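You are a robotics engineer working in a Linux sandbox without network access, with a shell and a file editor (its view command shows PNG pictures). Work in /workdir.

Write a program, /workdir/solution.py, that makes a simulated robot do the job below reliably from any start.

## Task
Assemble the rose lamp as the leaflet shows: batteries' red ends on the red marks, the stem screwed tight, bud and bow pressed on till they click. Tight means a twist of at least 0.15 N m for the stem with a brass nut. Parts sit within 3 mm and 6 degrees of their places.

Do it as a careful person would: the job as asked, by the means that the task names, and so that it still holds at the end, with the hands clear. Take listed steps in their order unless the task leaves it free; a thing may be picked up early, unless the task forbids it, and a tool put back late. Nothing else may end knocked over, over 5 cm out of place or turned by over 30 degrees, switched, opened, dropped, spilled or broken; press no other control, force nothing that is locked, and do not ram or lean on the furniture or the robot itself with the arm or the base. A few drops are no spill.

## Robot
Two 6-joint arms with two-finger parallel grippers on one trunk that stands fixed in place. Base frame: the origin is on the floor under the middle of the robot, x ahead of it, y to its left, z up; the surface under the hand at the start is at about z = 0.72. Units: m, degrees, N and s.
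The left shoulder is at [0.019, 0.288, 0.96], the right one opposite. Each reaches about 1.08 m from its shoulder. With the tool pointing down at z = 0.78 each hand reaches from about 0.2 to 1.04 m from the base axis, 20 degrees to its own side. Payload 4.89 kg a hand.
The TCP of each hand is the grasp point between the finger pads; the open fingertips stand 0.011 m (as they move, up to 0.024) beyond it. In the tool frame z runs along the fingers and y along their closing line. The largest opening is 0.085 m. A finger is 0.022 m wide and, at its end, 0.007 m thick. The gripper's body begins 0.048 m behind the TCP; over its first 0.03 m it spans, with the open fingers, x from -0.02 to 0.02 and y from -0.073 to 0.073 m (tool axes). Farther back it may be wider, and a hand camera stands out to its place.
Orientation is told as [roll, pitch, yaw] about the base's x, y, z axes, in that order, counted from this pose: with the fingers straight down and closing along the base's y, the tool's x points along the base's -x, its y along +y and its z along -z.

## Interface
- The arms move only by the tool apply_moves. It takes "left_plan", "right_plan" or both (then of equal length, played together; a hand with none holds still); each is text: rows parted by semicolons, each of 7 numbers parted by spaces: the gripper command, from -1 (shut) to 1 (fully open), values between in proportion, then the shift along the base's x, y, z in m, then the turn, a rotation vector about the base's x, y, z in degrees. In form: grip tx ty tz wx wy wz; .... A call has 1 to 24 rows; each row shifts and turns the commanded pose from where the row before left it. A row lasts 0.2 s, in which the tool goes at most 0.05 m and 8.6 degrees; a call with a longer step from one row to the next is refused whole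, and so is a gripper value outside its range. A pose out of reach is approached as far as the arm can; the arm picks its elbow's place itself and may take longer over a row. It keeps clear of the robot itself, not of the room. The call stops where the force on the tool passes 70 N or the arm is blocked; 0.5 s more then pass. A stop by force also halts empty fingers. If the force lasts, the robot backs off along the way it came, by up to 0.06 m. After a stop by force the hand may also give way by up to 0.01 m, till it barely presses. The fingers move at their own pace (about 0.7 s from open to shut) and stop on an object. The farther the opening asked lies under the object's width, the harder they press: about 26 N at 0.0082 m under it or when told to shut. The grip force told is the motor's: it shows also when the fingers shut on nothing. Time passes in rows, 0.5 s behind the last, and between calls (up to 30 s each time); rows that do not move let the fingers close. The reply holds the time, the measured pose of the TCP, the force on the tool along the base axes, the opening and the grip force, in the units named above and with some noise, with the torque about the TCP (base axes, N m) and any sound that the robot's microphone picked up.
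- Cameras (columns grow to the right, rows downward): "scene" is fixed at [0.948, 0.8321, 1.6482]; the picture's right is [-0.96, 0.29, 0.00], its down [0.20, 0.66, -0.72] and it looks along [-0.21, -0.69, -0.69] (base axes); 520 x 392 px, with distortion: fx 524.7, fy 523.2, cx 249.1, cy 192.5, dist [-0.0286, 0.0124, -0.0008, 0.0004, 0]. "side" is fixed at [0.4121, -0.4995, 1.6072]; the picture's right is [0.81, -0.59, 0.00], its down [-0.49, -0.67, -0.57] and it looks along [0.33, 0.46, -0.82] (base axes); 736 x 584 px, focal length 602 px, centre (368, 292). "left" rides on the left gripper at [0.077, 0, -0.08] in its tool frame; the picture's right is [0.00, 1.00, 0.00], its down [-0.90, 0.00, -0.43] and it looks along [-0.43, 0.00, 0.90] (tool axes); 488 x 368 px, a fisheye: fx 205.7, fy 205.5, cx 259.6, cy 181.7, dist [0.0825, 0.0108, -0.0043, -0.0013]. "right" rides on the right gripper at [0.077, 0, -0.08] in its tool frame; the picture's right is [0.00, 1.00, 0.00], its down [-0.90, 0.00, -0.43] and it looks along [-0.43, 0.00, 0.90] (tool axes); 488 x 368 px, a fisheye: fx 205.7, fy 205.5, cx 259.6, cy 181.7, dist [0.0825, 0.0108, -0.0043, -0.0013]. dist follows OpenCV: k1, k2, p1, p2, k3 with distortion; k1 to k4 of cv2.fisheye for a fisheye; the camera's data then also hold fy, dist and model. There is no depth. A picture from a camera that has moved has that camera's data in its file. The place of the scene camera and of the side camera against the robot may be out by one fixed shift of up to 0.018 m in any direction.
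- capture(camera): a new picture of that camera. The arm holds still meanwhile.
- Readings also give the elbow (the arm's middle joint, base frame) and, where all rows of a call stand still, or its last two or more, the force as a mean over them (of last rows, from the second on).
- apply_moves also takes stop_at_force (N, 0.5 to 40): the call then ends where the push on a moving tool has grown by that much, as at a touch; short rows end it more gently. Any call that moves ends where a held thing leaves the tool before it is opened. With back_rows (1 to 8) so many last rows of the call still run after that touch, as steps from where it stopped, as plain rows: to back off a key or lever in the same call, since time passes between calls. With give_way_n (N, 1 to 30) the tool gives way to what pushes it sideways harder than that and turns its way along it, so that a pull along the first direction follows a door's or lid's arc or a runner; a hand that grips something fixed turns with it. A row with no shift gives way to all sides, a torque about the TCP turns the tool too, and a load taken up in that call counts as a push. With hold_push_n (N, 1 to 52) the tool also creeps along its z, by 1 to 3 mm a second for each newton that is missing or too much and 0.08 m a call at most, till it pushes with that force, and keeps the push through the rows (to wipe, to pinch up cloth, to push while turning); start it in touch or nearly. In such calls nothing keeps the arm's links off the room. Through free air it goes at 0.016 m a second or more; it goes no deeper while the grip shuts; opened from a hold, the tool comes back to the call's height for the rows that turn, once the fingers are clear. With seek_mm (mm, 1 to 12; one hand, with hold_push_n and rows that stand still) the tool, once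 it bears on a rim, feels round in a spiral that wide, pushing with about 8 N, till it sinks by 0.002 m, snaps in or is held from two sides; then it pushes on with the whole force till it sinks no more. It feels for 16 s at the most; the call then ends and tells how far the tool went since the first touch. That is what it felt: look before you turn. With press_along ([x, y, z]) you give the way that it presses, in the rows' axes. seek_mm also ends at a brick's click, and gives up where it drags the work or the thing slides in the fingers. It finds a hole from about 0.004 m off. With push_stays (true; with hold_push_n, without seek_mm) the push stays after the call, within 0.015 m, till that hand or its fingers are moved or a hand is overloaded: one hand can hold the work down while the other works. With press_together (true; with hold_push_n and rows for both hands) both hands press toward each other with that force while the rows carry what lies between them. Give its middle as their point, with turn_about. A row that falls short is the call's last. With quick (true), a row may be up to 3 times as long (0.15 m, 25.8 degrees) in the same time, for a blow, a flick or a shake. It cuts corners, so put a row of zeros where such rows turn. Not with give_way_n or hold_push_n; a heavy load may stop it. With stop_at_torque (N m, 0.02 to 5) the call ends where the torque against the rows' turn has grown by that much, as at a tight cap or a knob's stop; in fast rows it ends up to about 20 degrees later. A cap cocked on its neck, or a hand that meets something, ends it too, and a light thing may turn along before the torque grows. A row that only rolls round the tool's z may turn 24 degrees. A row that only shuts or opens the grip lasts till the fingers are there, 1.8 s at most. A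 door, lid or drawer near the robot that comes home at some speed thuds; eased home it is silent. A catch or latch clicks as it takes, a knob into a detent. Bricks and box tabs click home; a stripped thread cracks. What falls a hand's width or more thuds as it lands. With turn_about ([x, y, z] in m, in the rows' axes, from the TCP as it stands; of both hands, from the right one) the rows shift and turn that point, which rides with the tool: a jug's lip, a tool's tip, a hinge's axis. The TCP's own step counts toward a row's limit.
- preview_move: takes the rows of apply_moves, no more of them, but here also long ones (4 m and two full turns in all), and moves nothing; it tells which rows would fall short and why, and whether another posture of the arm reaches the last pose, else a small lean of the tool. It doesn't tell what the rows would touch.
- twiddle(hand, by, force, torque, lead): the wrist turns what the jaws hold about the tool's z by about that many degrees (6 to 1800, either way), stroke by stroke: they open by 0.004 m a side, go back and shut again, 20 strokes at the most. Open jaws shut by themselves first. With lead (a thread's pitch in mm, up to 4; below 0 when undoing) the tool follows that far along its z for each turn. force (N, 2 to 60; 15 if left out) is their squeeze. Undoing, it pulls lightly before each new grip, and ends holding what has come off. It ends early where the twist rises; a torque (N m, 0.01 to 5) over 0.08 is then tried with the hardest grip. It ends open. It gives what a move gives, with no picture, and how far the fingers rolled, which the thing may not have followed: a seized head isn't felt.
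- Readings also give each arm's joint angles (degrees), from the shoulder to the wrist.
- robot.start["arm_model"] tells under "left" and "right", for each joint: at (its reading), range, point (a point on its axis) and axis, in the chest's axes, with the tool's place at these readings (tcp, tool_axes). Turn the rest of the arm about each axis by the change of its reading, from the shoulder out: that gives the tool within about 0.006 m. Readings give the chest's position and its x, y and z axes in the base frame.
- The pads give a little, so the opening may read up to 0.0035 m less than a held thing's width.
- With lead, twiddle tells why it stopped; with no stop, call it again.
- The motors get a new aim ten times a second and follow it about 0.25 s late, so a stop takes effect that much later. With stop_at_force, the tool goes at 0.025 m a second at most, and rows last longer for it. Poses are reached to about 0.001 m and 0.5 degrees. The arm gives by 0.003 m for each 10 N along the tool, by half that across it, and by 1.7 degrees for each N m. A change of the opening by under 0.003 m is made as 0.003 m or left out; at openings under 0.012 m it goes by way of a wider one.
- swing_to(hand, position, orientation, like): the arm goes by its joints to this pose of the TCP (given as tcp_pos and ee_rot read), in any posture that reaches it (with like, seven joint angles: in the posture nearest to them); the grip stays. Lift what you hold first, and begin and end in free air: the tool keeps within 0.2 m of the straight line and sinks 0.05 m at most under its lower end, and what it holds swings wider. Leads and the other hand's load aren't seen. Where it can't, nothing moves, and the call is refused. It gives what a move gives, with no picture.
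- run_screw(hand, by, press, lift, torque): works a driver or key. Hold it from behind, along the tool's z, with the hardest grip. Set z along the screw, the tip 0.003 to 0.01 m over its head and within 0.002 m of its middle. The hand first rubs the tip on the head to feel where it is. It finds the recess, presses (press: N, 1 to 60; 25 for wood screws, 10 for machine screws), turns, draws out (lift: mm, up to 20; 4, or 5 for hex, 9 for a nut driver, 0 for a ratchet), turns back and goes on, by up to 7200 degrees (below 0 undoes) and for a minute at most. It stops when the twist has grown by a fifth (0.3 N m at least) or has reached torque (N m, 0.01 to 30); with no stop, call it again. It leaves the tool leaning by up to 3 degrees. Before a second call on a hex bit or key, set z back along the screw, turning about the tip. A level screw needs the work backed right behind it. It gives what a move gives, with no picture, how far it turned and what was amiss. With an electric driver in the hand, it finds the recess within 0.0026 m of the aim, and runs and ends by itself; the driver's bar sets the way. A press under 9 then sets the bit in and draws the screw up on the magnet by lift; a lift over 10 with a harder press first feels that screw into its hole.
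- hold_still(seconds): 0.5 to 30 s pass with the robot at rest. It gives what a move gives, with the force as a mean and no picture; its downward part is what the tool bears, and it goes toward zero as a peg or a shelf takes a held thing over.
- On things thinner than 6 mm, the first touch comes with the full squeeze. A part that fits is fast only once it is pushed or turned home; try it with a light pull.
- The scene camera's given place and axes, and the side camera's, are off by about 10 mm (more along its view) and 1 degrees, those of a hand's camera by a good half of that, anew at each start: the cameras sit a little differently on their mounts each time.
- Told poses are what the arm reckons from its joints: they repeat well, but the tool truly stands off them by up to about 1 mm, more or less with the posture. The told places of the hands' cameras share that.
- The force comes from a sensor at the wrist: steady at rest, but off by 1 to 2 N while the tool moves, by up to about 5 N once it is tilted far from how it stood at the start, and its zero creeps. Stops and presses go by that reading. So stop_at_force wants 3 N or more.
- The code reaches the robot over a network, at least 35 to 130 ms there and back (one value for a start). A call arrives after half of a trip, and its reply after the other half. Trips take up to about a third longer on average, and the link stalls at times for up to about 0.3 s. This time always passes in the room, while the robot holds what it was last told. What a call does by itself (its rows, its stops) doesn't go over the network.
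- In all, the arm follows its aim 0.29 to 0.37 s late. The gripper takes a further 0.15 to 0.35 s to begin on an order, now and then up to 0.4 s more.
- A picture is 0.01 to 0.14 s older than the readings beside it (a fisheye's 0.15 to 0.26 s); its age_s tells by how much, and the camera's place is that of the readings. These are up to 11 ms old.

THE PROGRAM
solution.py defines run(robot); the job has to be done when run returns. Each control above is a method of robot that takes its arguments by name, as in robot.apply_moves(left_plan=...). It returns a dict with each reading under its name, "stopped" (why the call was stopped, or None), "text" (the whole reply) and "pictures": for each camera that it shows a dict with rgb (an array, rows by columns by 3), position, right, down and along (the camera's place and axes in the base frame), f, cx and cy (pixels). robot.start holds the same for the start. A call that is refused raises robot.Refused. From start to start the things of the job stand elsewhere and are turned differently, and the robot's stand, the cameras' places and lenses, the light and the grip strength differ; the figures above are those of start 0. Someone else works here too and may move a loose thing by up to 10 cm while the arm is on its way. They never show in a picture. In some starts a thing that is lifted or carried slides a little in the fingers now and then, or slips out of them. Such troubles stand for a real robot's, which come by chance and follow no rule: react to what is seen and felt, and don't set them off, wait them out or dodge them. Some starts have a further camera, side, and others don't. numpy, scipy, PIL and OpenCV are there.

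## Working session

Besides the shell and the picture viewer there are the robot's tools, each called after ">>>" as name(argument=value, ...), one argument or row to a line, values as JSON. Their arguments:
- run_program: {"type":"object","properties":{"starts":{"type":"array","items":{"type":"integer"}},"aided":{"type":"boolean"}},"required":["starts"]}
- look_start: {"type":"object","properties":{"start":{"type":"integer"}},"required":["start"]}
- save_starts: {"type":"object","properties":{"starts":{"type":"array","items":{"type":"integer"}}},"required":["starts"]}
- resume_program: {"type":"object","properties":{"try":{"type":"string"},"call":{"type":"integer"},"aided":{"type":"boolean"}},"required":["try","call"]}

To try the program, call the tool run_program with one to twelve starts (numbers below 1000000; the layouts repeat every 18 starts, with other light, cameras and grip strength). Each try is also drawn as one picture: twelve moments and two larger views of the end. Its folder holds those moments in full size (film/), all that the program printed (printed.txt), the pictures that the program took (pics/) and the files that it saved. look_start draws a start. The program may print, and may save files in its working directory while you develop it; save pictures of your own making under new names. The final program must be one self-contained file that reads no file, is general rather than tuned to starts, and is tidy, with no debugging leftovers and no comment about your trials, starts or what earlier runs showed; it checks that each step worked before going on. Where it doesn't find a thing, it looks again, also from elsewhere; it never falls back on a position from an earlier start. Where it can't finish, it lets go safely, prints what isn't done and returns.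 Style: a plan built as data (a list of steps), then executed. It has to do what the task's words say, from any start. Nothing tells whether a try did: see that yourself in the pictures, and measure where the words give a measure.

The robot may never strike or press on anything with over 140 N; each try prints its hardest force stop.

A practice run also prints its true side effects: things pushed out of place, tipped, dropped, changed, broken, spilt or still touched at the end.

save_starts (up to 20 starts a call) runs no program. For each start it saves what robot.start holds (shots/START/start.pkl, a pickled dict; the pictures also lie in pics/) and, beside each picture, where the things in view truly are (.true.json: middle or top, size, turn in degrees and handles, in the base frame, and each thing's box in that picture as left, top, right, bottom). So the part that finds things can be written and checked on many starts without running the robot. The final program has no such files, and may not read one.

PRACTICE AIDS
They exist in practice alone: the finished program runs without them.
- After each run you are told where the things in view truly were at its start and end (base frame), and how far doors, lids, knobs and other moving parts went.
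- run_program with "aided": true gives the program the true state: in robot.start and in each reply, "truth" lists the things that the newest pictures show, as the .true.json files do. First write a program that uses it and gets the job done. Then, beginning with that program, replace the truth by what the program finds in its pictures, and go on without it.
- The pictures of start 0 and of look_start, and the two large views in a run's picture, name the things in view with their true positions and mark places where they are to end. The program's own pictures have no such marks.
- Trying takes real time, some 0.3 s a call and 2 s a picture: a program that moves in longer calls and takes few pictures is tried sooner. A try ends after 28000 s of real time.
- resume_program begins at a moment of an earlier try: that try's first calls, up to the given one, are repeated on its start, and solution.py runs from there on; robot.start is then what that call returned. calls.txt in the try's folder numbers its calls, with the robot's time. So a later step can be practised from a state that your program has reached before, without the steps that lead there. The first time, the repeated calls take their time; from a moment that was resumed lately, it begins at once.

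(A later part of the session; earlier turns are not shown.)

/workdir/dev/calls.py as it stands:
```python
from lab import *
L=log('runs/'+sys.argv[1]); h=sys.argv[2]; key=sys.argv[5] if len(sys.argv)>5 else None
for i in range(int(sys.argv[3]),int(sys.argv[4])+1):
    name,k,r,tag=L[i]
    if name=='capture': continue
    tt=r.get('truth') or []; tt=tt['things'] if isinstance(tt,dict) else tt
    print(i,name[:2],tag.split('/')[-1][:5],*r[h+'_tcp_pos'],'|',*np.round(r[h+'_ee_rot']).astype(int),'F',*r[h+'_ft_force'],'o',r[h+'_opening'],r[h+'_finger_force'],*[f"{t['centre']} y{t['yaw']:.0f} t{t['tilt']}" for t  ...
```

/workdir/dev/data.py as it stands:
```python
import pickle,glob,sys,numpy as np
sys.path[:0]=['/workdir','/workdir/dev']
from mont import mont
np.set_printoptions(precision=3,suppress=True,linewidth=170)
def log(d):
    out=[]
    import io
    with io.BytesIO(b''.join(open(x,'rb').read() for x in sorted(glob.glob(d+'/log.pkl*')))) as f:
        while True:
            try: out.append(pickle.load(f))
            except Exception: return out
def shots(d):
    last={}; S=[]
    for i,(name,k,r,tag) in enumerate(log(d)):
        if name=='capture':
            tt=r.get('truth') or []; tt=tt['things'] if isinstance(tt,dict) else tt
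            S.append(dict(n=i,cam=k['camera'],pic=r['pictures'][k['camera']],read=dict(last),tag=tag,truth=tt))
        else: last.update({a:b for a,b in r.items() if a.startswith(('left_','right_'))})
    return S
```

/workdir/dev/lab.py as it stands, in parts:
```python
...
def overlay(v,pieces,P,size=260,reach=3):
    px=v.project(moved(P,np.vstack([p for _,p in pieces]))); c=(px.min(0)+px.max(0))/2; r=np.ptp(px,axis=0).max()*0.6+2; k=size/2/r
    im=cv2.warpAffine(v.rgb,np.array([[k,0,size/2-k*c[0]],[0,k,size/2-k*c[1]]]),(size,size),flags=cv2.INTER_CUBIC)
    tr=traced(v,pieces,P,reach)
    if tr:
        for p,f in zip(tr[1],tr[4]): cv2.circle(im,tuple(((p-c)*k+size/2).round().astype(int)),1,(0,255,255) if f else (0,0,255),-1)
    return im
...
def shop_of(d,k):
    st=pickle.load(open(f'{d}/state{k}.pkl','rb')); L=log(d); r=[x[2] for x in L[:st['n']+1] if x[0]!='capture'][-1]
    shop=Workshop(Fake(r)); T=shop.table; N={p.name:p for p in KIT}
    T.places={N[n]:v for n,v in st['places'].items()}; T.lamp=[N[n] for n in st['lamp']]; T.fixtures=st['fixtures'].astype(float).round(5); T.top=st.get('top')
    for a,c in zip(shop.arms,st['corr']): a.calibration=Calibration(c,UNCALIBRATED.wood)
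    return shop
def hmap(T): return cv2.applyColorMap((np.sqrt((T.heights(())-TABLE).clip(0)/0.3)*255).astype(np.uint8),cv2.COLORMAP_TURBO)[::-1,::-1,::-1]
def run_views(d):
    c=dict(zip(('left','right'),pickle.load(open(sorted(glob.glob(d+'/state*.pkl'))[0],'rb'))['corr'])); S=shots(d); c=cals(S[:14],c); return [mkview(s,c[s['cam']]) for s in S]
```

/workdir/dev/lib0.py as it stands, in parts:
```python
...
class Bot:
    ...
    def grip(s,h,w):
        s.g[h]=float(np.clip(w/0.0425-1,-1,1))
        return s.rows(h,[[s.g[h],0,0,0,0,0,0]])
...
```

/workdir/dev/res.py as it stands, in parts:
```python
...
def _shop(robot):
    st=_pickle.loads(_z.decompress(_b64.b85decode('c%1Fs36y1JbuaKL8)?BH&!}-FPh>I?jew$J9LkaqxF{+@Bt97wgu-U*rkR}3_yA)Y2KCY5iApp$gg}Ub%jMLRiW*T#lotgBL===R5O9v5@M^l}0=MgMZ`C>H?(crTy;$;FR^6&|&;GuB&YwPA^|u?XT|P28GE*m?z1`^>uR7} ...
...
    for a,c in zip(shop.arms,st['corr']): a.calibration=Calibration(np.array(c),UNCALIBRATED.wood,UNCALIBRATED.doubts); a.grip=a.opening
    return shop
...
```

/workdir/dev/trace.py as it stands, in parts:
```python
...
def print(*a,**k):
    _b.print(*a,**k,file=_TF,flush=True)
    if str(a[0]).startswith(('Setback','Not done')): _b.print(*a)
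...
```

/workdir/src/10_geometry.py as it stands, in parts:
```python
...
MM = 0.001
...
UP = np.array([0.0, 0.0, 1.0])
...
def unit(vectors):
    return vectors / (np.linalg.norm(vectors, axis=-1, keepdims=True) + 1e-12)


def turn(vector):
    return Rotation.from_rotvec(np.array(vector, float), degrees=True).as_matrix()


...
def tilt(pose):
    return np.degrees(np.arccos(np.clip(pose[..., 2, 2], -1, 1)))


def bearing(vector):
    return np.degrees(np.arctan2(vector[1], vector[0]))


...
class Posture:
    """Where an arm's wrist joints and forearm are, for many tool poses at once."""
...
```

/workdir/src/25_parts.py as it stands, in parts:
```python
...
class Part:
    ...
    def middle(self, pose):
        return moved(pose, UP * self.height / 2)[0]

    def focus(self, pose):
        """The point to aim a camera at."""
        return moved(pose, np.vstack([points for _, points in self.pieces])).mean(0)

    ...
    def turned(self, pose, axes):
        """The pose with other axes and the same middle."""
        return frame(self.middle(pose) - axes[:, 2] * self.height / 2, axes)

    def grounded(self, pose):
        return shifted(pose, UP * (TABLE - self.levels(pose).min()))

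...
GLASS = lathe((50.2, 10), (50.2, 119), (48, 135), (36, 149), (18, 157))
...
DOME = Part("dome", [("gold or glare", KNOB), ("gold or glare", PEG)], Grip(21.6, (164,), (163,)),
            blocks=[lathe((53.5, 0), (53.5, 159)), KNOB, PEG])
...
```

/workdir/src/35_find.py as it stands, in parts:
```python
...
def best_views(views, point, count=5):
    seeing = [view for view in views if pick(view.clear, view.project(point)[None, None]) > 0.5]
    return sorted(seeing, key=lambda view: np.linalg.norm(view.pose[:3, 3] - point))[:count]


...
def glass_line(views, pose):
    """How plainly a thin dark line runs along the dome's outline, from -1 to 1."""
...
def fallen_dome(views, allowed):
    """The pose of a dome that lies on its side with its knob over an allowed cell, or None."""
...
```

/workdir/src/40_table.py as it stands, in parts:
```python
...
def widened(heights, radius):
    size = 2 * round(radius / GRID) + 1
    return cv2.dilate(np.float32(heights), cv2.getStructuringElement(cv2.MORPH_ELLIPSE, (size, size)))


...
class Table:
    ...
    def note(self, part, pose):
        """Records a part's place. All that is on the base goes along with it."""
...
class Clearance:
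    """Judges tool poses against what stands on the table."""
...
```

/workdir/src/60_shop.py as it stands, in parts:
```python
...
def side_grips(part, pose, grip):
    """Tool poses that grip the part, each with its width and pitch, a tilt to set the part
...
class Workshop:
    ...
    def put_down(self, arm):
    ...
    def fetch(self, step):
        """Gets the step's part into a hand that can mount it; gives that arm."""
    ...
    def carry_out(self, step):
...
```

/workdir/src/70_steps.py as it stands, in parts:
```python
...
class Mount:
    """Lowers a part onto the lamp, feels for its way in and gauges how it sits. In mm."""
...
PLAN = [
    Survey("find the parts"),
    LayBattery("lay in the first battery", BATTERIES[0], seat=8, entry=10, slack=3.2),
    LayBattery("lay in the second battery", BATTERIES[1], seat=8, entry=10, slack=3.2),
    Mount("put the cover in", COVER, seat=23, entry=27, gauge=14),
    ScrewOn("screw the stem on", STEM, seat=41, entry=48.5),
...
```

```bash
cd /workdir && ./keep 053; W=170 ./tl 053_start3 "TOPPLED"; echo; W=170 ./tl 053_start4 "TOPPLED"; echo;  W=170 ./tl 053_start21 "Done: find"
```

```text
TOPPLED
Done: topple
Setback at 'put the dome on': the dome was not found.
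 201 feel False [ 0. 0.1 -0.3] [-1.9 -1.1 -1.7]
 215 locate dome [ 0.7465 -0.2533 0.813 ] tilt 0 | err [1.5 0.7 0. ] 0
Done: put the dome on
 224 locate dome [ 0.7463 -0.2532 0.813 ] tilt 0 | err [1.3 0.8 0. ] 0
 224 grasp right direct tilt 0 open 0.038 roll -1 cost 0.00
 237 took 0.0215 seen-hold [0.2 0.1 0. ]
 245 feel False [ 0.2 -0.2 -0.1] [ 0.4 0.4 -1.2]
 246 feel True [ 0.4 -0.7 10.6] [0.3 0.6 0. ]
 248 put [ 0.747 -0.251 0.979] tilt 1
 257 locate dome [ 0.747 -0.2535 0.813 ] tilt 0 | err [1. 0.5 0. ] 0
 257 grasp right direct tilt 0 open 0.038 roll -2 cost 0.00
 270 took 0.0211 seen-hold [ 0.1 0.2 -0. ]
 275 feel True [ 0.5 -0.2 1.8] [-1.2 -0.3 -1.8]
TOPPLED
Done: topple
Setback at 'put the dome on': the dome was not found.
 358 feel False [-0.3 0. 0.9] [-1.7 0.1 -1.5]
 372 locate dome [ 0.7402 -0.2255 0.813 ] tilt 0 | err [1.2 0.5 0. ] 0
Done: put the dome on

TOPPLED
Done: topple
Setback at 'put the dome on': the dome was not found.
 202 feel False [0.2 0.2 1.3] [-0.1 0. -0.8]
 217 locate dome [ 0.7503 -0.3073 0.813 ] tilt 0 | err [ 0.3 -0.3 0. ] 0
Done: put the dome on
 226 locate dome [ 0.7503 -0.3074 0.813 ] tilt 0 | err [ 0.3 -0.4 0. ] 0
 226 grasp right direct tilt 0 open 0.038 roll 4 cost 0.00
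 239 took 0.0215 seen-hold [-0. -0.5 0. ]
 247 feel False [-0.1 -0.2 0.3] [-0.1 0.3 -1.1]
 248 feel True [-0.5 0. 9.9] [-0.4 0.6 0.7]
 250 put [ 0.749 -0.309 0.979] tilt 0
 259 locate dome [ 0.7487 -0.3093 0.813 ] tilt 0 | err [ 0.7 -0.3 0. ] 0
 259 grasp right direct tilt 0 open 0.038 roll -5 cost 0.00
 272 took 0.022 seen-hold [-0.3 0.2 -0. ]
 277 feel True [ 0.2 -0.4 0.9] [-0.7 0.3 -1.3]
TOPPLED
Done: topple
Setback at 'put the dome on': the dome was not found.
 359 feel False [-0.2 -0.3 -0.1] [-1. 0.7 -1.3]
 373 locate dome [ 0.752 -0.3131 0.813 ] tilt 0 | err [ 0. -0.1 0. ] 0
Done: put the dome on

Done: find the parts
 69 locate dome [ 0.7292 -0.2728 0.813 ] tilt 0 | err [0.2 0.2 0. ] 0
 69 grasp right direct tilt 0 open 0.038 roll 4 cost 0.00
 82 took 0.0221 seen-hold [-0.2 -0.2 0. ]
Setback at 'topple': the dome slipped out of the fingers.
Setback at 'topple': the dome was not found.
 157 survey missing ['dome']
Setback at 'topple': the dome was not found.
 217 survey missing ['dome']
Setback at 'topple': the dome was not found.
```

```bash
cd /workdir && cat dev/mkres.py; ./py dev/mkres.py 053_start21 0; cut -c1-200 dev/res.py; sed -n 80,100p runs/053_start21/calls.txt | cut -c1-120; cat > dev/e30.py <<'E'
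from lab import *
V=run_views('runs/053_start21')
A=[v for v in V if 100<v.s['n']<158][-14:]
shop=shop_of('runs/053_start21',0)
P=fallen_dome(A,widened(shop.table.top,0.09)); print(DOME.middle(P),bearing(P[:3,2]),glass_line(best_views(A,DOME.focus(P),3),P))
ims=[np.hstack([overlay(v,[('dark',GLASS)]+DOME.pieces,P,400) for v in B]) for B in (best_views(A,DOME.focus(P),3),)]
cv2.imwrite('v/a.png',np.vstack(ims)[...,::-1])
E
./py dev/e30.py
```

```text
import pickle,sys,zlib,base64,numpy as np
st=pickle.load(open(f'runs/{sys.argv[1]}/state{sys.argv[2]}.pkl','rb'))
plain=dict(places={k:v.tolist() for k,v in st['places'].items()},lamp=st['lamp'],fixtures=np.round(st['fixtures'].astype(float),5).tolist(),top=st['top'].tolist(),corr=[c.tolist() for c in st['corr']])
blob=base64.b85encode(zlib.compress(pickle.dumps(plain))).decode()
open('dev/res.py','w').write(f'''
import zlib as _z, base64 as _b64
def _shop(robot):
    st=_pickle.loads(_z.decompress(_b64.b85decode({blob!r})))
    shop=Workshop(robot); T=shop.table; N={{p.name:p for p in KIT}}
    T.places={{N[n]:np.array(v) for n,v in st['places'].items()}}; T.lamp=[N[n] for n in st['lamp']]; T.fixtures=np.array(st['fixtures']); T.top=np.array(st['top'])
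    for a,c in zip(shop.arms,st['corr']): a.calibration=Calibration(np.array(c),UNCALIBRATED.wood,UNCALIBRATED.doubts); a.grip=a.opening
    return shop
def _run(robot):
    shop=_shop(robot)
    for step in PLAN[{int(sys.argv[2])+1}:_UPTO]:
        if not shop.carry_out(step): break
        print("Done: "+step.words)
_UPTO=None
''')
print('call',st['n'])
call 59

import zlib as _z, base64 as _b64
def _shop(robot):
    st=_pickle.loads(_z.decompress(_b64.b85decode('c%1Fs37lnhbtmvDL0iqRDb8m^1$UYeToOzS*i%N7hejme0vb@d=^`py+cYj90fi2<K~SN_jlm5AgGvOA5KL1JE>S=ojG_ahh$Gqyiy+`GQ&q3((ek>h>%Dhxy>s6Gdp>;pe5LwP_uX^Px$j4DyHDP
    shop=Workshop(robot); T=shop.table; N={p.name:p for p in KIT}
    T.places={N[n]:np.array(v) for n,v in st['places'].items()}; T.lamp=[N[n] for n in st['lamp']]; T.fixtures=np.array(st['fixtures']); T.top=np.array(st['top'])
    for a,c in zip(shop.arms,st['corr']): a.calibration=Calibration(np.array(c),UNCALIBRATED.wood,UNCALIBRATED.doubts); a.grip=a.opening
    return shop
def _run(robot):
    shop=_shop(robot)
    for step in PLAN[1:_UPTO]:
        if not shop.carry_out(step): break
        print("Done: "+step.words)
_UPTO=None
80 152.2 s hold_still
81 152.4 s capture
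82 153.8 s apply_moves
83 156.8 s apply_moves
84 157.9 s hold_still
85 158.0 s capture
86 160.2 s apply_moves
87 162.8 s hold_still
88 164.4 s apply_moves
89 167.4 s apply_moves
90 168.5 s hold_still
91 168.6 s capture
92 171.1 s apply_moves
93 172.2 s hold_still
94 172.3 s capture
95 174.8 s apply_moves
96 175.9 s hold_still
97 176.0 s capture
98 182.0 s apply_moves
99 185.2 s apply_moves
100 186.1 s apply_moves
[ 0.879 -0.37   0.773] -19.36515472449504 0.28308438717931117
```

View /workdir/v/a.png

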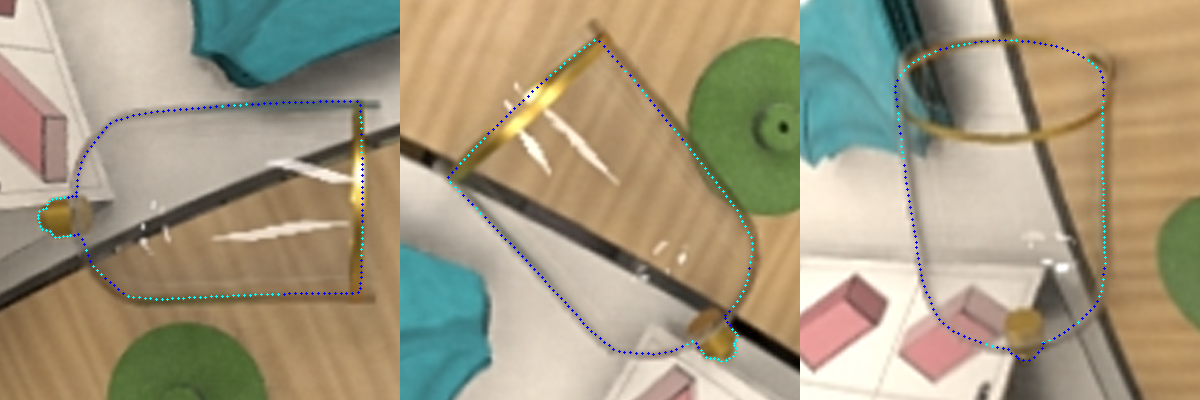

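```bash
cd /workdir && cp dev/x.py dev/topple.py && cat > dev/x.py <<'E'

Mount.do=lambda s,shop: shop.put_down(shop.fetch(s))
def _run(robot):
    shop=_shop(robot); del shop.table.places[DOME]
    print('result',shop.carry_out(PLAN[11]))
E
./mk dev/res.py dev/x.py
```

```text
(no output)
```

>>> resume_program(
  try="053_start21",
  call=97,
  aided=true,
)

```text
start 21: the program ran to its end; ended at 183 s after 11 calls; force stops 0; side effects: none; picture: runs/054_start21/film.png
truly, at the start (base frame, m): round lamp base middle [0.82, -0.01, 0.745], turned -109.0 degrees; white battery with a red end middle [0.711, -0.162, 0.727], turned 75.0 degrees; white battery with a red end middle [0.779, -0.146, 0.727], turned -129.0 degrees; moss green cover middle [0.944, -0.27, 0.729], turned -9.0 degrees; sleeve with two leaves middle [0.647, 0.045, 0.737], turned -81.0 degrees; pale green calyx middle [0.664, 0.162, 0.728], turned -175.0 degrees; wide red petal cup middle [0.774, 0.164, 0.747], turned 100.0 degrees; narrow pink petal cup middle [0.879, 0.178, 0.739], turned -43.0 degrees; clear dome middle [0.729, -0.273, 0.813], turned -87.0 degrees; stem with a brass nut middle [0.664, 0.285, 0.728], turned 156.0 degrees; cream light bud middle [0.868, 0.35, 0.729], turned 166.0 degrees; purple rosette bow middle [0.631, -0.144, 0.732], turned 159.0 degrees; gold grooved post middle [0.785, 0.355, 0.812], turned -180.0 degrees; gold grooved post middle [0.785, 0.435, 0.812], turned -180.0 degrees; yellow posy middle [0.73, 0.355, 0.754], turned -90.0 degrees; yellow posy middle [0.73, 0.435, 0.754], turned -90.0 degrees
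truly, at the end (base frame, m): round lamp base middle [0.82, -0.01, 0.745], turned -109.0 degrees; white battery with a red end middle [0.711, -0.162, 0.727], turned 75.0 degrees; white battery with a red end middle [0.779, -0.146, 0.727], turned -129.0 degrees; moss green cover middle [0.944, -0.27, 0.729], turned -9.0 degrees; sleeve with two leaves middle [0.647, 0.045, 0.737], turned -81.0 degrees; pale green calyx middle [0.664, 0.162, 0.728], turned -175.0 degrees; wide red petal cup middle [0.774, 0.164, 0.747], turned 100.0 degrees; narrow pink petal cup middle [0.879, 0.178, 0.739], turned -43.0 degrees; clear dome middle [0.88, -0.37, 0.772], turned -110.0 degrees; stem with a brass nut middle [0.664, 0.285, 0.728], turned 156.0 degrees; cream light bud middle [0.868, 0.35, 0.729], turned 166.0 degrees; purple rosette bow middle [0.631, -0.144, 0.732], turned 159.0 degrees; pink flower crown middle [0.67, 0.6, 0.751], turned -90.0 degrees; white name card middle [0.67, 0.395, 0.745], turned -90.0 degrees; yellow posy middle [0.73, 0.435, 0.754], turned -90.0 degrees; folded teal t-shirt middle [0.75, -0.522, 0.751], turned -89.0 degrees
Setback at 'put the dome on': the robot refused a move: 1.002353 is not a number from -1 to 1.
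Setback at 'put the dome on': the robot refused a move: 1.002353 is not a number from -1 to 1.
Setback at 'put the dome on': the robot refused a move: 1.002353 is not a number from -1 to 1.
Setback at 'put the dome on': the robot refused a move: 1.002353 is not a number from -1 to 1.
Setback at 'put the dome on': the robot refused a move: 1.002353 is not a number from -1 to 1.
Setback at 'put the dome on': the robot refused a move: 1.002353 is not a number from -1 to 1.
Setback at 'put the dome on': the robot refused a move: 1.002353 is not a number from -1 to 1.
Setback at 'put the dome on': the robot refused a move: 1.002353 is not a number from -1 to 1.
Setback at 'put the dome on': the robot refused a move: 1.002353 is not a number from -1 to 1.
Setback at 'put the dome on': the robot refused a move: 1.002353 is not a number from -1 to 1.
```

```bash
cd /workdir && sed -i 's/a.grip=a.opening/a.grip=min(a.opening,0.085)/' dev/mkres.py dev/res.py && ./mk dev/res.py dev/x.py
```

```text
(no output)
```

>>> resume_program(
  try="053_start21",
  call=97,
  aided=true,
)

```text
start 21: the program ran to its end; ended at 796 s after 350 calls; force stops 0; side effects: none; picture: runs/055_start21/film.png
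truly, at the start (base frame, m): round lamp base middle [0.82, -0.01, 0.745], turned -109.0 degrees; white battery with a red end middle [0.711, -0.162, 0.727], turned 75.0 degrees; white battery with a red end middle [0.779, -0.146, 0.727], turned -129.0 degrees; moss green cover middle [0.944, -0.27, 0.729], turned -9.0 degrees; sleeve with two leaves middle [0.647, 0.045, 0.737], turned -81.0 degrees; pale green calyx middle [0.664, 0.162, 0.728], turned -175.0 degrees; wide red petal cup middle [0.774, 0.164, 0.747], turned 100.0 degrees; narrow pink petal cup middle [0.879, 0.178, 0.739], turned -43.0 degrees; clear dome middle [0.729, -0.273, 0.813], turned -87.0 degrees; stem with a brass nut middle [0.664, 0.285, 0.728], turned 156.0 degrees; cream light bud middle [0.868, 0.35, 0.729], turned 166.0 degrees; purple rosette bow middle [0.631, -0.144, 0.732], turned 159.0 degrees; gold grooved post middle [0.785, 0.355, 0.812], turned -180.0 degrees; gold grooved post middle [0.785, 0.435, 0.812], turned -180.0 degrees; yellow posy middle [0.73, 0.355, 0.754], turned -90.0 degrees; yellow posy middle [0.73, 0.435, 0.754], turned -90.0 degrees
truly, at the end (base frame, m): round lamp base middle [0.82, -0.01, 0.745], turned -109.0 degrees; white battery with a red end middle [0.711, -0.162, 0.727], turned 75.0 degrees; white battery with a red end middle [0.779, -0.146, 0.727], turned -129.0 degrees; moss green cover middle [0.944, -0.27, 0.729], turned -9.0 degrees; sleeve with two leaves middle [0.647, 0.045, 0.737], turned -81.0 degrees; pale green calyx middle [0.664, 0.162, 0.728], turned -175.0 degrees; wide red petal cup middle [0.774, 0.164, 0.747], turned 100.0 degrees; narrow pink petal cup middle [0.879, 0.178, 0.739], turned -43.0 degrees; clear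 dome middle [0.88, -0.37, 0.772], turned -110.0 degrees; stem with a brass nut middle [0.664, 0.285, 0.728], turned 156.0 degrees; cream light bud middle [0.868, 0.35, 0.729], turned 166.0 degrees; purple rosette bow middle [0.631, -0.144, 0.732], turned 159.0 degrees; folded teal t-shirt middle [0.75, -0.522, 0.751], turned -89.0 degrees; gift box leaflet middle [1.034, -0.62, 0.853], turned -90.0 degrees; folded teal t-shirt middle [0.754, -0.529, 0.73], turned -91.0 degrees; pink flower crown middle [0.67, 0.6, 0.751], turned -90.0 degrees
Setback at 'put the dome on': no hand can get at the fallen dome.
Setback at 'put the dome on': the dome was not found.
Setback at 'put the dome on': no hand can get at the fallen dome.
Setback at 'put the dome on': the dome was not found.
Setback at 'put the dome on': no hand can get at the fallen dome.
Setback at 'put the dome on': the dome was not found.
Setback at 'put the dome on': no hand can get at the fallen dome.
Setback at 'put the dome on': the dome was not found.
Setback at 'put the dome on': no hand can get at the fallen dome.
Setback at 'put the dome on': the dome was not found.
```

```bash
cd /workdir && ./keep 055; cat > dev/e30.py <<'E'
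from lab import *
V=run_views('runs/053_start21')
A=[v for v in V if 100<v.s['n']<158][-14:]
shop=shop_of('runs/053_start21',0)
pose=fallen_dome(A,widened(shop.table.top,0.09)); shop.table.note(DOME,pose); print(DOME.focus(pose))
axis, width = unit(np.cross(pose[:3, 2], UP)), DOME.grip.width * MM
stages = [DOME.turned(pose, turn(axis * angle) @ pose[:3, :3]) for angle in range(0, 91, 5)]
arc = np.array([DOME.grounded(stage) for stage in stages]) @ np.linalg.inv(pose)
tools, _,sl,_,_, costs = map(np.array, zip(*side_grips(DOME, pose, DOME.grip)))
cl=Clearance(shop.table,[DOME])
for t,s in zip(tools[::3],sl[::3]): print(s,round(180-tilt(t)),cl.costs('right',arc@t,width,0.02,0)[::3].round(1),Posture('right',arc@t).span[::6],Posture('right',arc@t).roll[::6])
cv2.imwrite('v/a.png',cv2.resize(hmap(shop.table),None,fx=2,fy=2,interpolation=0)[...,::-1])
E
./py dev/e30.py
```

```text
[ 0.958 -0.398  0.774]
135 47 [ inf 11.1  0.   inf  inf  inf  inf] [0.66  0.654 0.715 0.814] [  3.741  -4.829 -17.733 -27.292]
135 47 [inf 3.1 0.  inf inf inf inf] [0.66  0.652 0.713 0.812] [  3.803  -4.782 -17.807 -27.465]
135 47 [inf 1.4 0.  inf inf inf inf] [0.66  0.651 0.711 0.81 ] [  3.842  -4.753 -17.854 -27.574]
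120 33 [inf inf 0.2 0.  inf inf inf] [0.696 0.645 0.67  0.757] [  9.47    4.244  -8.053 -21.495]
120 33 [inf inf  0.  0. inf inf inf] [0.697 0.644 0.667 0.755] [  9.539   4.333  -8.057 -21.651]
120 33 [ inf 11.1  0.   0.   inf  inf  inf] [0.697 0.643 0.666 0.754] [  9.582   4.389  -8.06  -21.749]
105 21 [inf inf 0.2 0.  0.  inf inf] [0.75  0.662 0.637 0.7  ] [ 13.859  12.151   3.11  -12.077]
105 21 [inf inf 0.2 0.  0.  inf inf] [0.751 0.661 0.635 0.698] [ 13.928  12.263   3.185 -12.174]
105 21 [inf inf 0.2 0.  0.  inf inf] [0.751 0.66  0.633 0.696] [ 13.971  12.333   3.232 -12.236]
90 15 [inf inf 0.5 0.  0.  0.  inf] [0.815 0.702 0.628 0.646] [16.87  18.005 13.249  0.   ]
90 15 [inf inf 0.2 0.  0.  0.  inf] [0.816 0.701 0.626 0.644] [16.934 18.122 13.38   0.   ]
90 15 [inf inf 0.2 0.  0.  0.  inf] [0.816 0.701 0.624 0.642] [16.974 18.195 13.463  0.   ]
80 18 [inf inf 0.5 0.  0.  0.  0. ] [0.861 0.737 0.635 0.615] [18.242 20.824 18.694  8.238]
80 18 [inf inf 0.2 0.  0.  0.  0. ] [0.862 0.736 0.633 0.612] [18.302 20.938 18.845  8.306]
80 18 [inf inf 0.2 0.  0.  0.  0. ] [0.862 0.736 0.631 0.611] [18.339 21.009 18.939  8.349]
60 33 [inf inf inf  0.  0.  0.  0.] [0.951 0.819 0.68  0.585] [19.554 23.958 25.648 21.495]
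60 33 [inf inf inf  0.  0.  0.  0.] [0.952 0.818 0.678 0.582] [19.601 24.057 25.803 21.651]
60 33 [inf inf inf  0.  0.  0.  0.] [0.952 0.818 0.677 0.581] [19.631 24.119 25.9   21.749]
50 42 [inf inf inf 0.2 0.  0.  0. ] [0.992 0.861 0.713 0.589] [19.595 24.486 27.377 25.75 ]
50 42 [inf inf inf 0.2 0.  0.  0. ] [0.993 0.86  0.711 0.587] [19.635 24.576 27.524 25.921]
50 42 [inf inf inf 0.2 0.  0.  0. ] [0.993 0.86  0.71  0.585] [19.66  24.632 27.617 26.028]
40 52 [inf inf inf inf  0.  0.  0.] [1.03  0.902 0.75  0.605] [19.281 24.451 28.168 28.478]
40 52 [inf inf inf inf  0.  0.  0.] [1.031 0.902 0.748 0.602] [19.314 24.531 28.304 28.651]
40 52 [inf inf inf inf  0.  0.  0.] [1.031 0.901 0.747 0.6  ] [19.334 24.581 28.39  28.76 ]
30 61 [inf inf inf inf 0.1 0.  0. ] [1.064 0.942 0.789 0.629] [18.643 23.93  28.178 29.9  ]
30 61 [inf inf inf inf  0.  0.  0.] [1.064 0.941 0.787 0.627] [18.668 23.999 28.303 30.068]
30 61 [inf inf inf inf  0.  0.  0.] [1.064 0.941 0.786 0.625] [18.684 24.043 28.382 30.174]
30 61 [inf inf inf inf 0.8 0.2 0.2] [1.064 0.942 0.789 0.629] [-161.357 -156.07  -151.822 -150.1  ]
30 61 [inf inf inf inf 0.8 0.2 0.2] [1.064 0.941 0.787 0.627] [-161.332 -156.001 -151.697 -149.932]
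30 61 [inf inf inf inf 0.8 0.2 0.2] [1.064 0.941 0.786 0.625] [-161.316 -155.957 -151.618 -149.826]
40 52 [inf inf inf inf 0.2 0.2 0.2] [1.03  0.902 0.75  0.605] [-160.719 -155.549 -151.832 -151.522]
40 52 [inf inf inf inf 0.2 0.2 0.2] [1.031 0.902 0.748 0.602] [-160.686 -155.469 -151.696 -151.349]
40 52 [inf inf inf inf 0.2 0.2 0.2] [1.031 0.901 0.747 0.6  ] [-160.666 -155.419 -151.61  -151.24 ]
50 42 [inf inf inf inf 0.2 0.2 0.2] [0.992 0.861 0.713 0.589] [-160.405 -155.514 -152.623 -154.25 ]
50 42 [inf inf inf inf 0.2 0.2 0.2] [0.993 0.86  0.711 0.587] [-160.365 -155.424 -152.476 -154.079]
50 42 [inf inf inf inf 0.2 0.2 0.2] [0.993 0.86  0.71  0.585] [-160.34  -155.368 -152.383 -153.972]
60 33 [inf inf inf 0.8 0.2 0.2 0.2] [0.951 0.819 0.68  0.585] [-160.446 -156.042 -154.352 -158.505]
60 33 [inf inf inf 0.4 0.2 0.2 0.2] [0.952 0.818 0.678 0.582] [-160.399 -155.943 -154.197 -158.349]
60 33 [inf inf inf 0.4 0.2 0.2 0.2] [0.952 0.818 0.677 0.581] [-160.369 -155.881 -154.1   -158.251]
80 18 [inf inf inf 0.2 0.2 0.3 inf] [0.861 0.737 0.635 0.615] [-161.758 -159.176 -161.306 -171.762]
80 18 [ inf  inf 11.3  0.2  0.2  0.3  inf] [0.862 0.736 0.633 0.612] [-161.698 -159.062 -161.155 -171.694]
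80 18 [ inf  inf 11.3  0.2  0.2  0.3  inf] [0.862 0.736 0.631 0.611] [-161.661 -158.991 -161.061 -171.651]
90 15 [inf inf 0.7 0.2 inf inf inf] [0.815 0.702 0.628 0.646] [-163.13  -161.995 -166.751 -180.   ]
90 15 [inf inf 0.4 0.2 inf inf inf] [0.816 0.701 0.626 0.644] [-163.066 -161.878 -166.62  -180.   ]
90 15 [inf inf 0.4 0.2 inf inf inf] [0.816 0.701 0.624 0.642] [-163.026 -161.805 -166.537 -180.   ]
105 21 [inf inf inf inf inf inf inf] [0.75  0.662 0.637 0.7  ] [-166.141 -167.849 -176.89   167.923]
105 21 [inf inf inf inf inf inf inf] [0.751 0.661 0.635 0.698] [-166.072 -167.737 -176.815  167.826]
105 21 [inf inf inf inf inf inf inf] [0.751 0.66  0.633 0.696] [-166.029 -167.667 -176.768  167.764]
120 33 [inf inf inf inf inf inf inf] [0.696 0.645 0.67  0.757] [-170.53  -175.756  171.947  158.505]
120 33 [inf inf inf inf inf inf inf] [0.697 0.644 0.667 0.755] [-170.461 -175.667  171.943  158.349]
120 33 [inf inf inf inf inf inf inf] [0.697 0.643 0.666 0.754] [-170.418 -175.611  171.94   158.251]
135 47 [inf inf inf inf inf inf inf] [0.66  0.654 0.715 0.814] [-176.259  175.171  162.267  152.708]
135 47 [inf inf inf inf inf inf inf] [0.66  0.652 0.713 0.812] [-176.197  175.218  162.193  152.535]
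135 47 [inf inf inf inf inf inf inf] [0.66  0.651 0.711 0.81 ] [-176.158  175.247  162.146  152.426]
```

View /workdir/v/a.png

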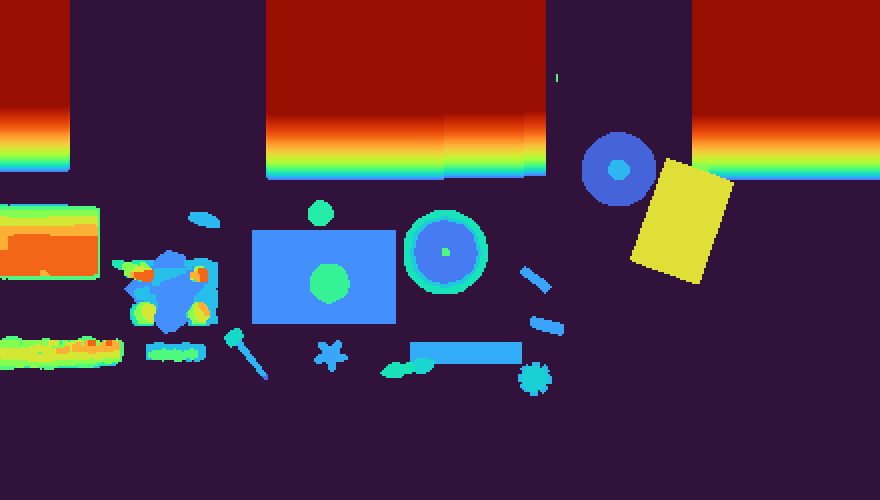

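```bash
cd /workdir && for d in runs/03[4-9]* runs/04* runs/05*; do [ -f $d/trace.txt ] && { s=$(grep -h "slipped out\|turned in the\|slid in" $d/trace.txt | grep Setback | sed "s/.*': the //; s/ the fingers.//" | tr '\n' ';'); n=$(grep -c "^Done" $d/trace.txt); echo "$(basename $d) done=$n $s"; }; done; ./py dev/calls.py 053_start21 right 82 88 dome | cut -c1-220
```

```text
034_start1 done=4 
034_start11 done=5 
036_start0 done=3 
036_start1 done=4 
036_start11 done=4 
036_start2 done=4 stem has slid in;
036_start5 done=2 
036_start6 done=1 
037_start0 done=2 first battery has slid in;first battery has slid in;
037_start1 done=8 second battery has slid in;
037_start11 done=8 
037_start5 done=8 
037_start6 done=8 first battery slipped out of;
038_start0 done=13 bud has slid in;
038_start11 done=10 stem slipped out of;
038_start3 done=1 
038_start4 done=10 first battery slipped out of;
038_start7 done=7 stem slipped out of;calyx slipped out of;calyx slipped out of;
038_start8 done=13 bud has slid in;bud has slid in;bud has slid in;bud has slid in;
039_start10 done=13 
039_start11 done=10 
039_start12 done=6 
039_start13 done=4 
039_start14 done=13 stem slipped out of;calyx has slid in;calyx has slid in;
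039_start15 done=13 calyx has slid in;
039_start16 done=10 
039_start17 done=2 
039_start3 done=13 first battery slipped out of;first battery slipped out of;leaf sleeve has slid in;dome slipped out of;
039_start4 done=13 cover slipped out of;calyx has slid in;
039_start7 done=13 
039_start9 done=7 
040_start1 done=13 
040_start11 done=13 pink cup has slid in;dome slipped out of;
040_start12 done=13 
040_start13 done=13 
040_start16 done=2 
040_start17 done=13 
040_start2 done=13 stem has slid in;
040_start5 done=13 
040_start6 done=13 
040_start9 done=13 
041_start12 done=0 
041_start17 done=0 leaf sleeve slipped out of;calyx slipped out of;
041_start2 done=0 
041_start9 done=0 
042_start17 done=0 
042_start5 done=0 
042_start9 done=0 
043_start12 done=0 
043_start17 done=0 
043_start2 done=0 
044_start12 done=0 
044_start17 done=0 calyx slipped out of;
045_start16 done=0 
045_start36 done=13 calyx slipped out of;
045_start39 done=13 
045_start40 done=0 
045_start41 done=0 
045_start43 done=13 bud has slid in;
045_start44 done=0 
045_start47 done=0 
045_start48 done=13 
045_start50 done=0 
045_start51 done=7 calyx slipped out of;
045_start52 done=0 
046_start39 done=1 
047_start51 done=1 
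048_start51 done=1 
049_start51 done=0 calyx has turned in;
050_start51 done=0 calyx slipped out of;
051_start59 done=2 
051_start62 done=13 
051_start65 done=13 bow has slid in;
051_start66 done=11 dome slipped out of;
051_start70 done=13 calyx slipped out of;calyx slipped out of;
052_start10 done=1 
052_start16 done=1 
052_start3 done=2 
053_start21 done=1 dome slipped out of;
053_start3 done=5 
053_start4 done=5 
053_start7 done=1 
054_start21 done=0 
055_start21 done=0 
82 ap take 0.729 -0.2726 0.9284 | 0 0 -2 F 0.3 0.7 -1.2 o 0.0221 42.1 [0.729, -0.273, 0.833] y-87 t0
83 ap put_d 0.8064 -0.2768 0.9904 | 0 0 -2 F 0.0 0.3 -1.3 o 0.0221 42.1 [0.806, -0.276, 0.895] y-87 t0
84 ho put_d 0.8063 -0.2768 0.9905 | 0 0 -2 F -0.5 0.3 -1.1 o 0.0221 42.0 [0.806, -0.276, 0.895] y-87 t0
86 ap put_d 0.7289 -0.2729 0.9688 | 0 0 0 F 0.4 0.4 0.6 o 0.0 33.6 [0.895, -0.333, 0.776] y-113 t91
87 ho put_d 0.729 -0.2728 0.9687 | 0 0 0 F 0.5 0.5 0.3 o 0.0 33.4 [0.88, -0.37, 0.772] y-110 t90
88 ap put_d 0.729 -0.2729 0.9688 | 0 0 0 F 0.4 0.5 0.4 o 0.0259 0.1 [0.88, -0.37, 0.772] y-110 t90
```

```bash
cd /workdir && ./mk
```

```text
(no output)
```

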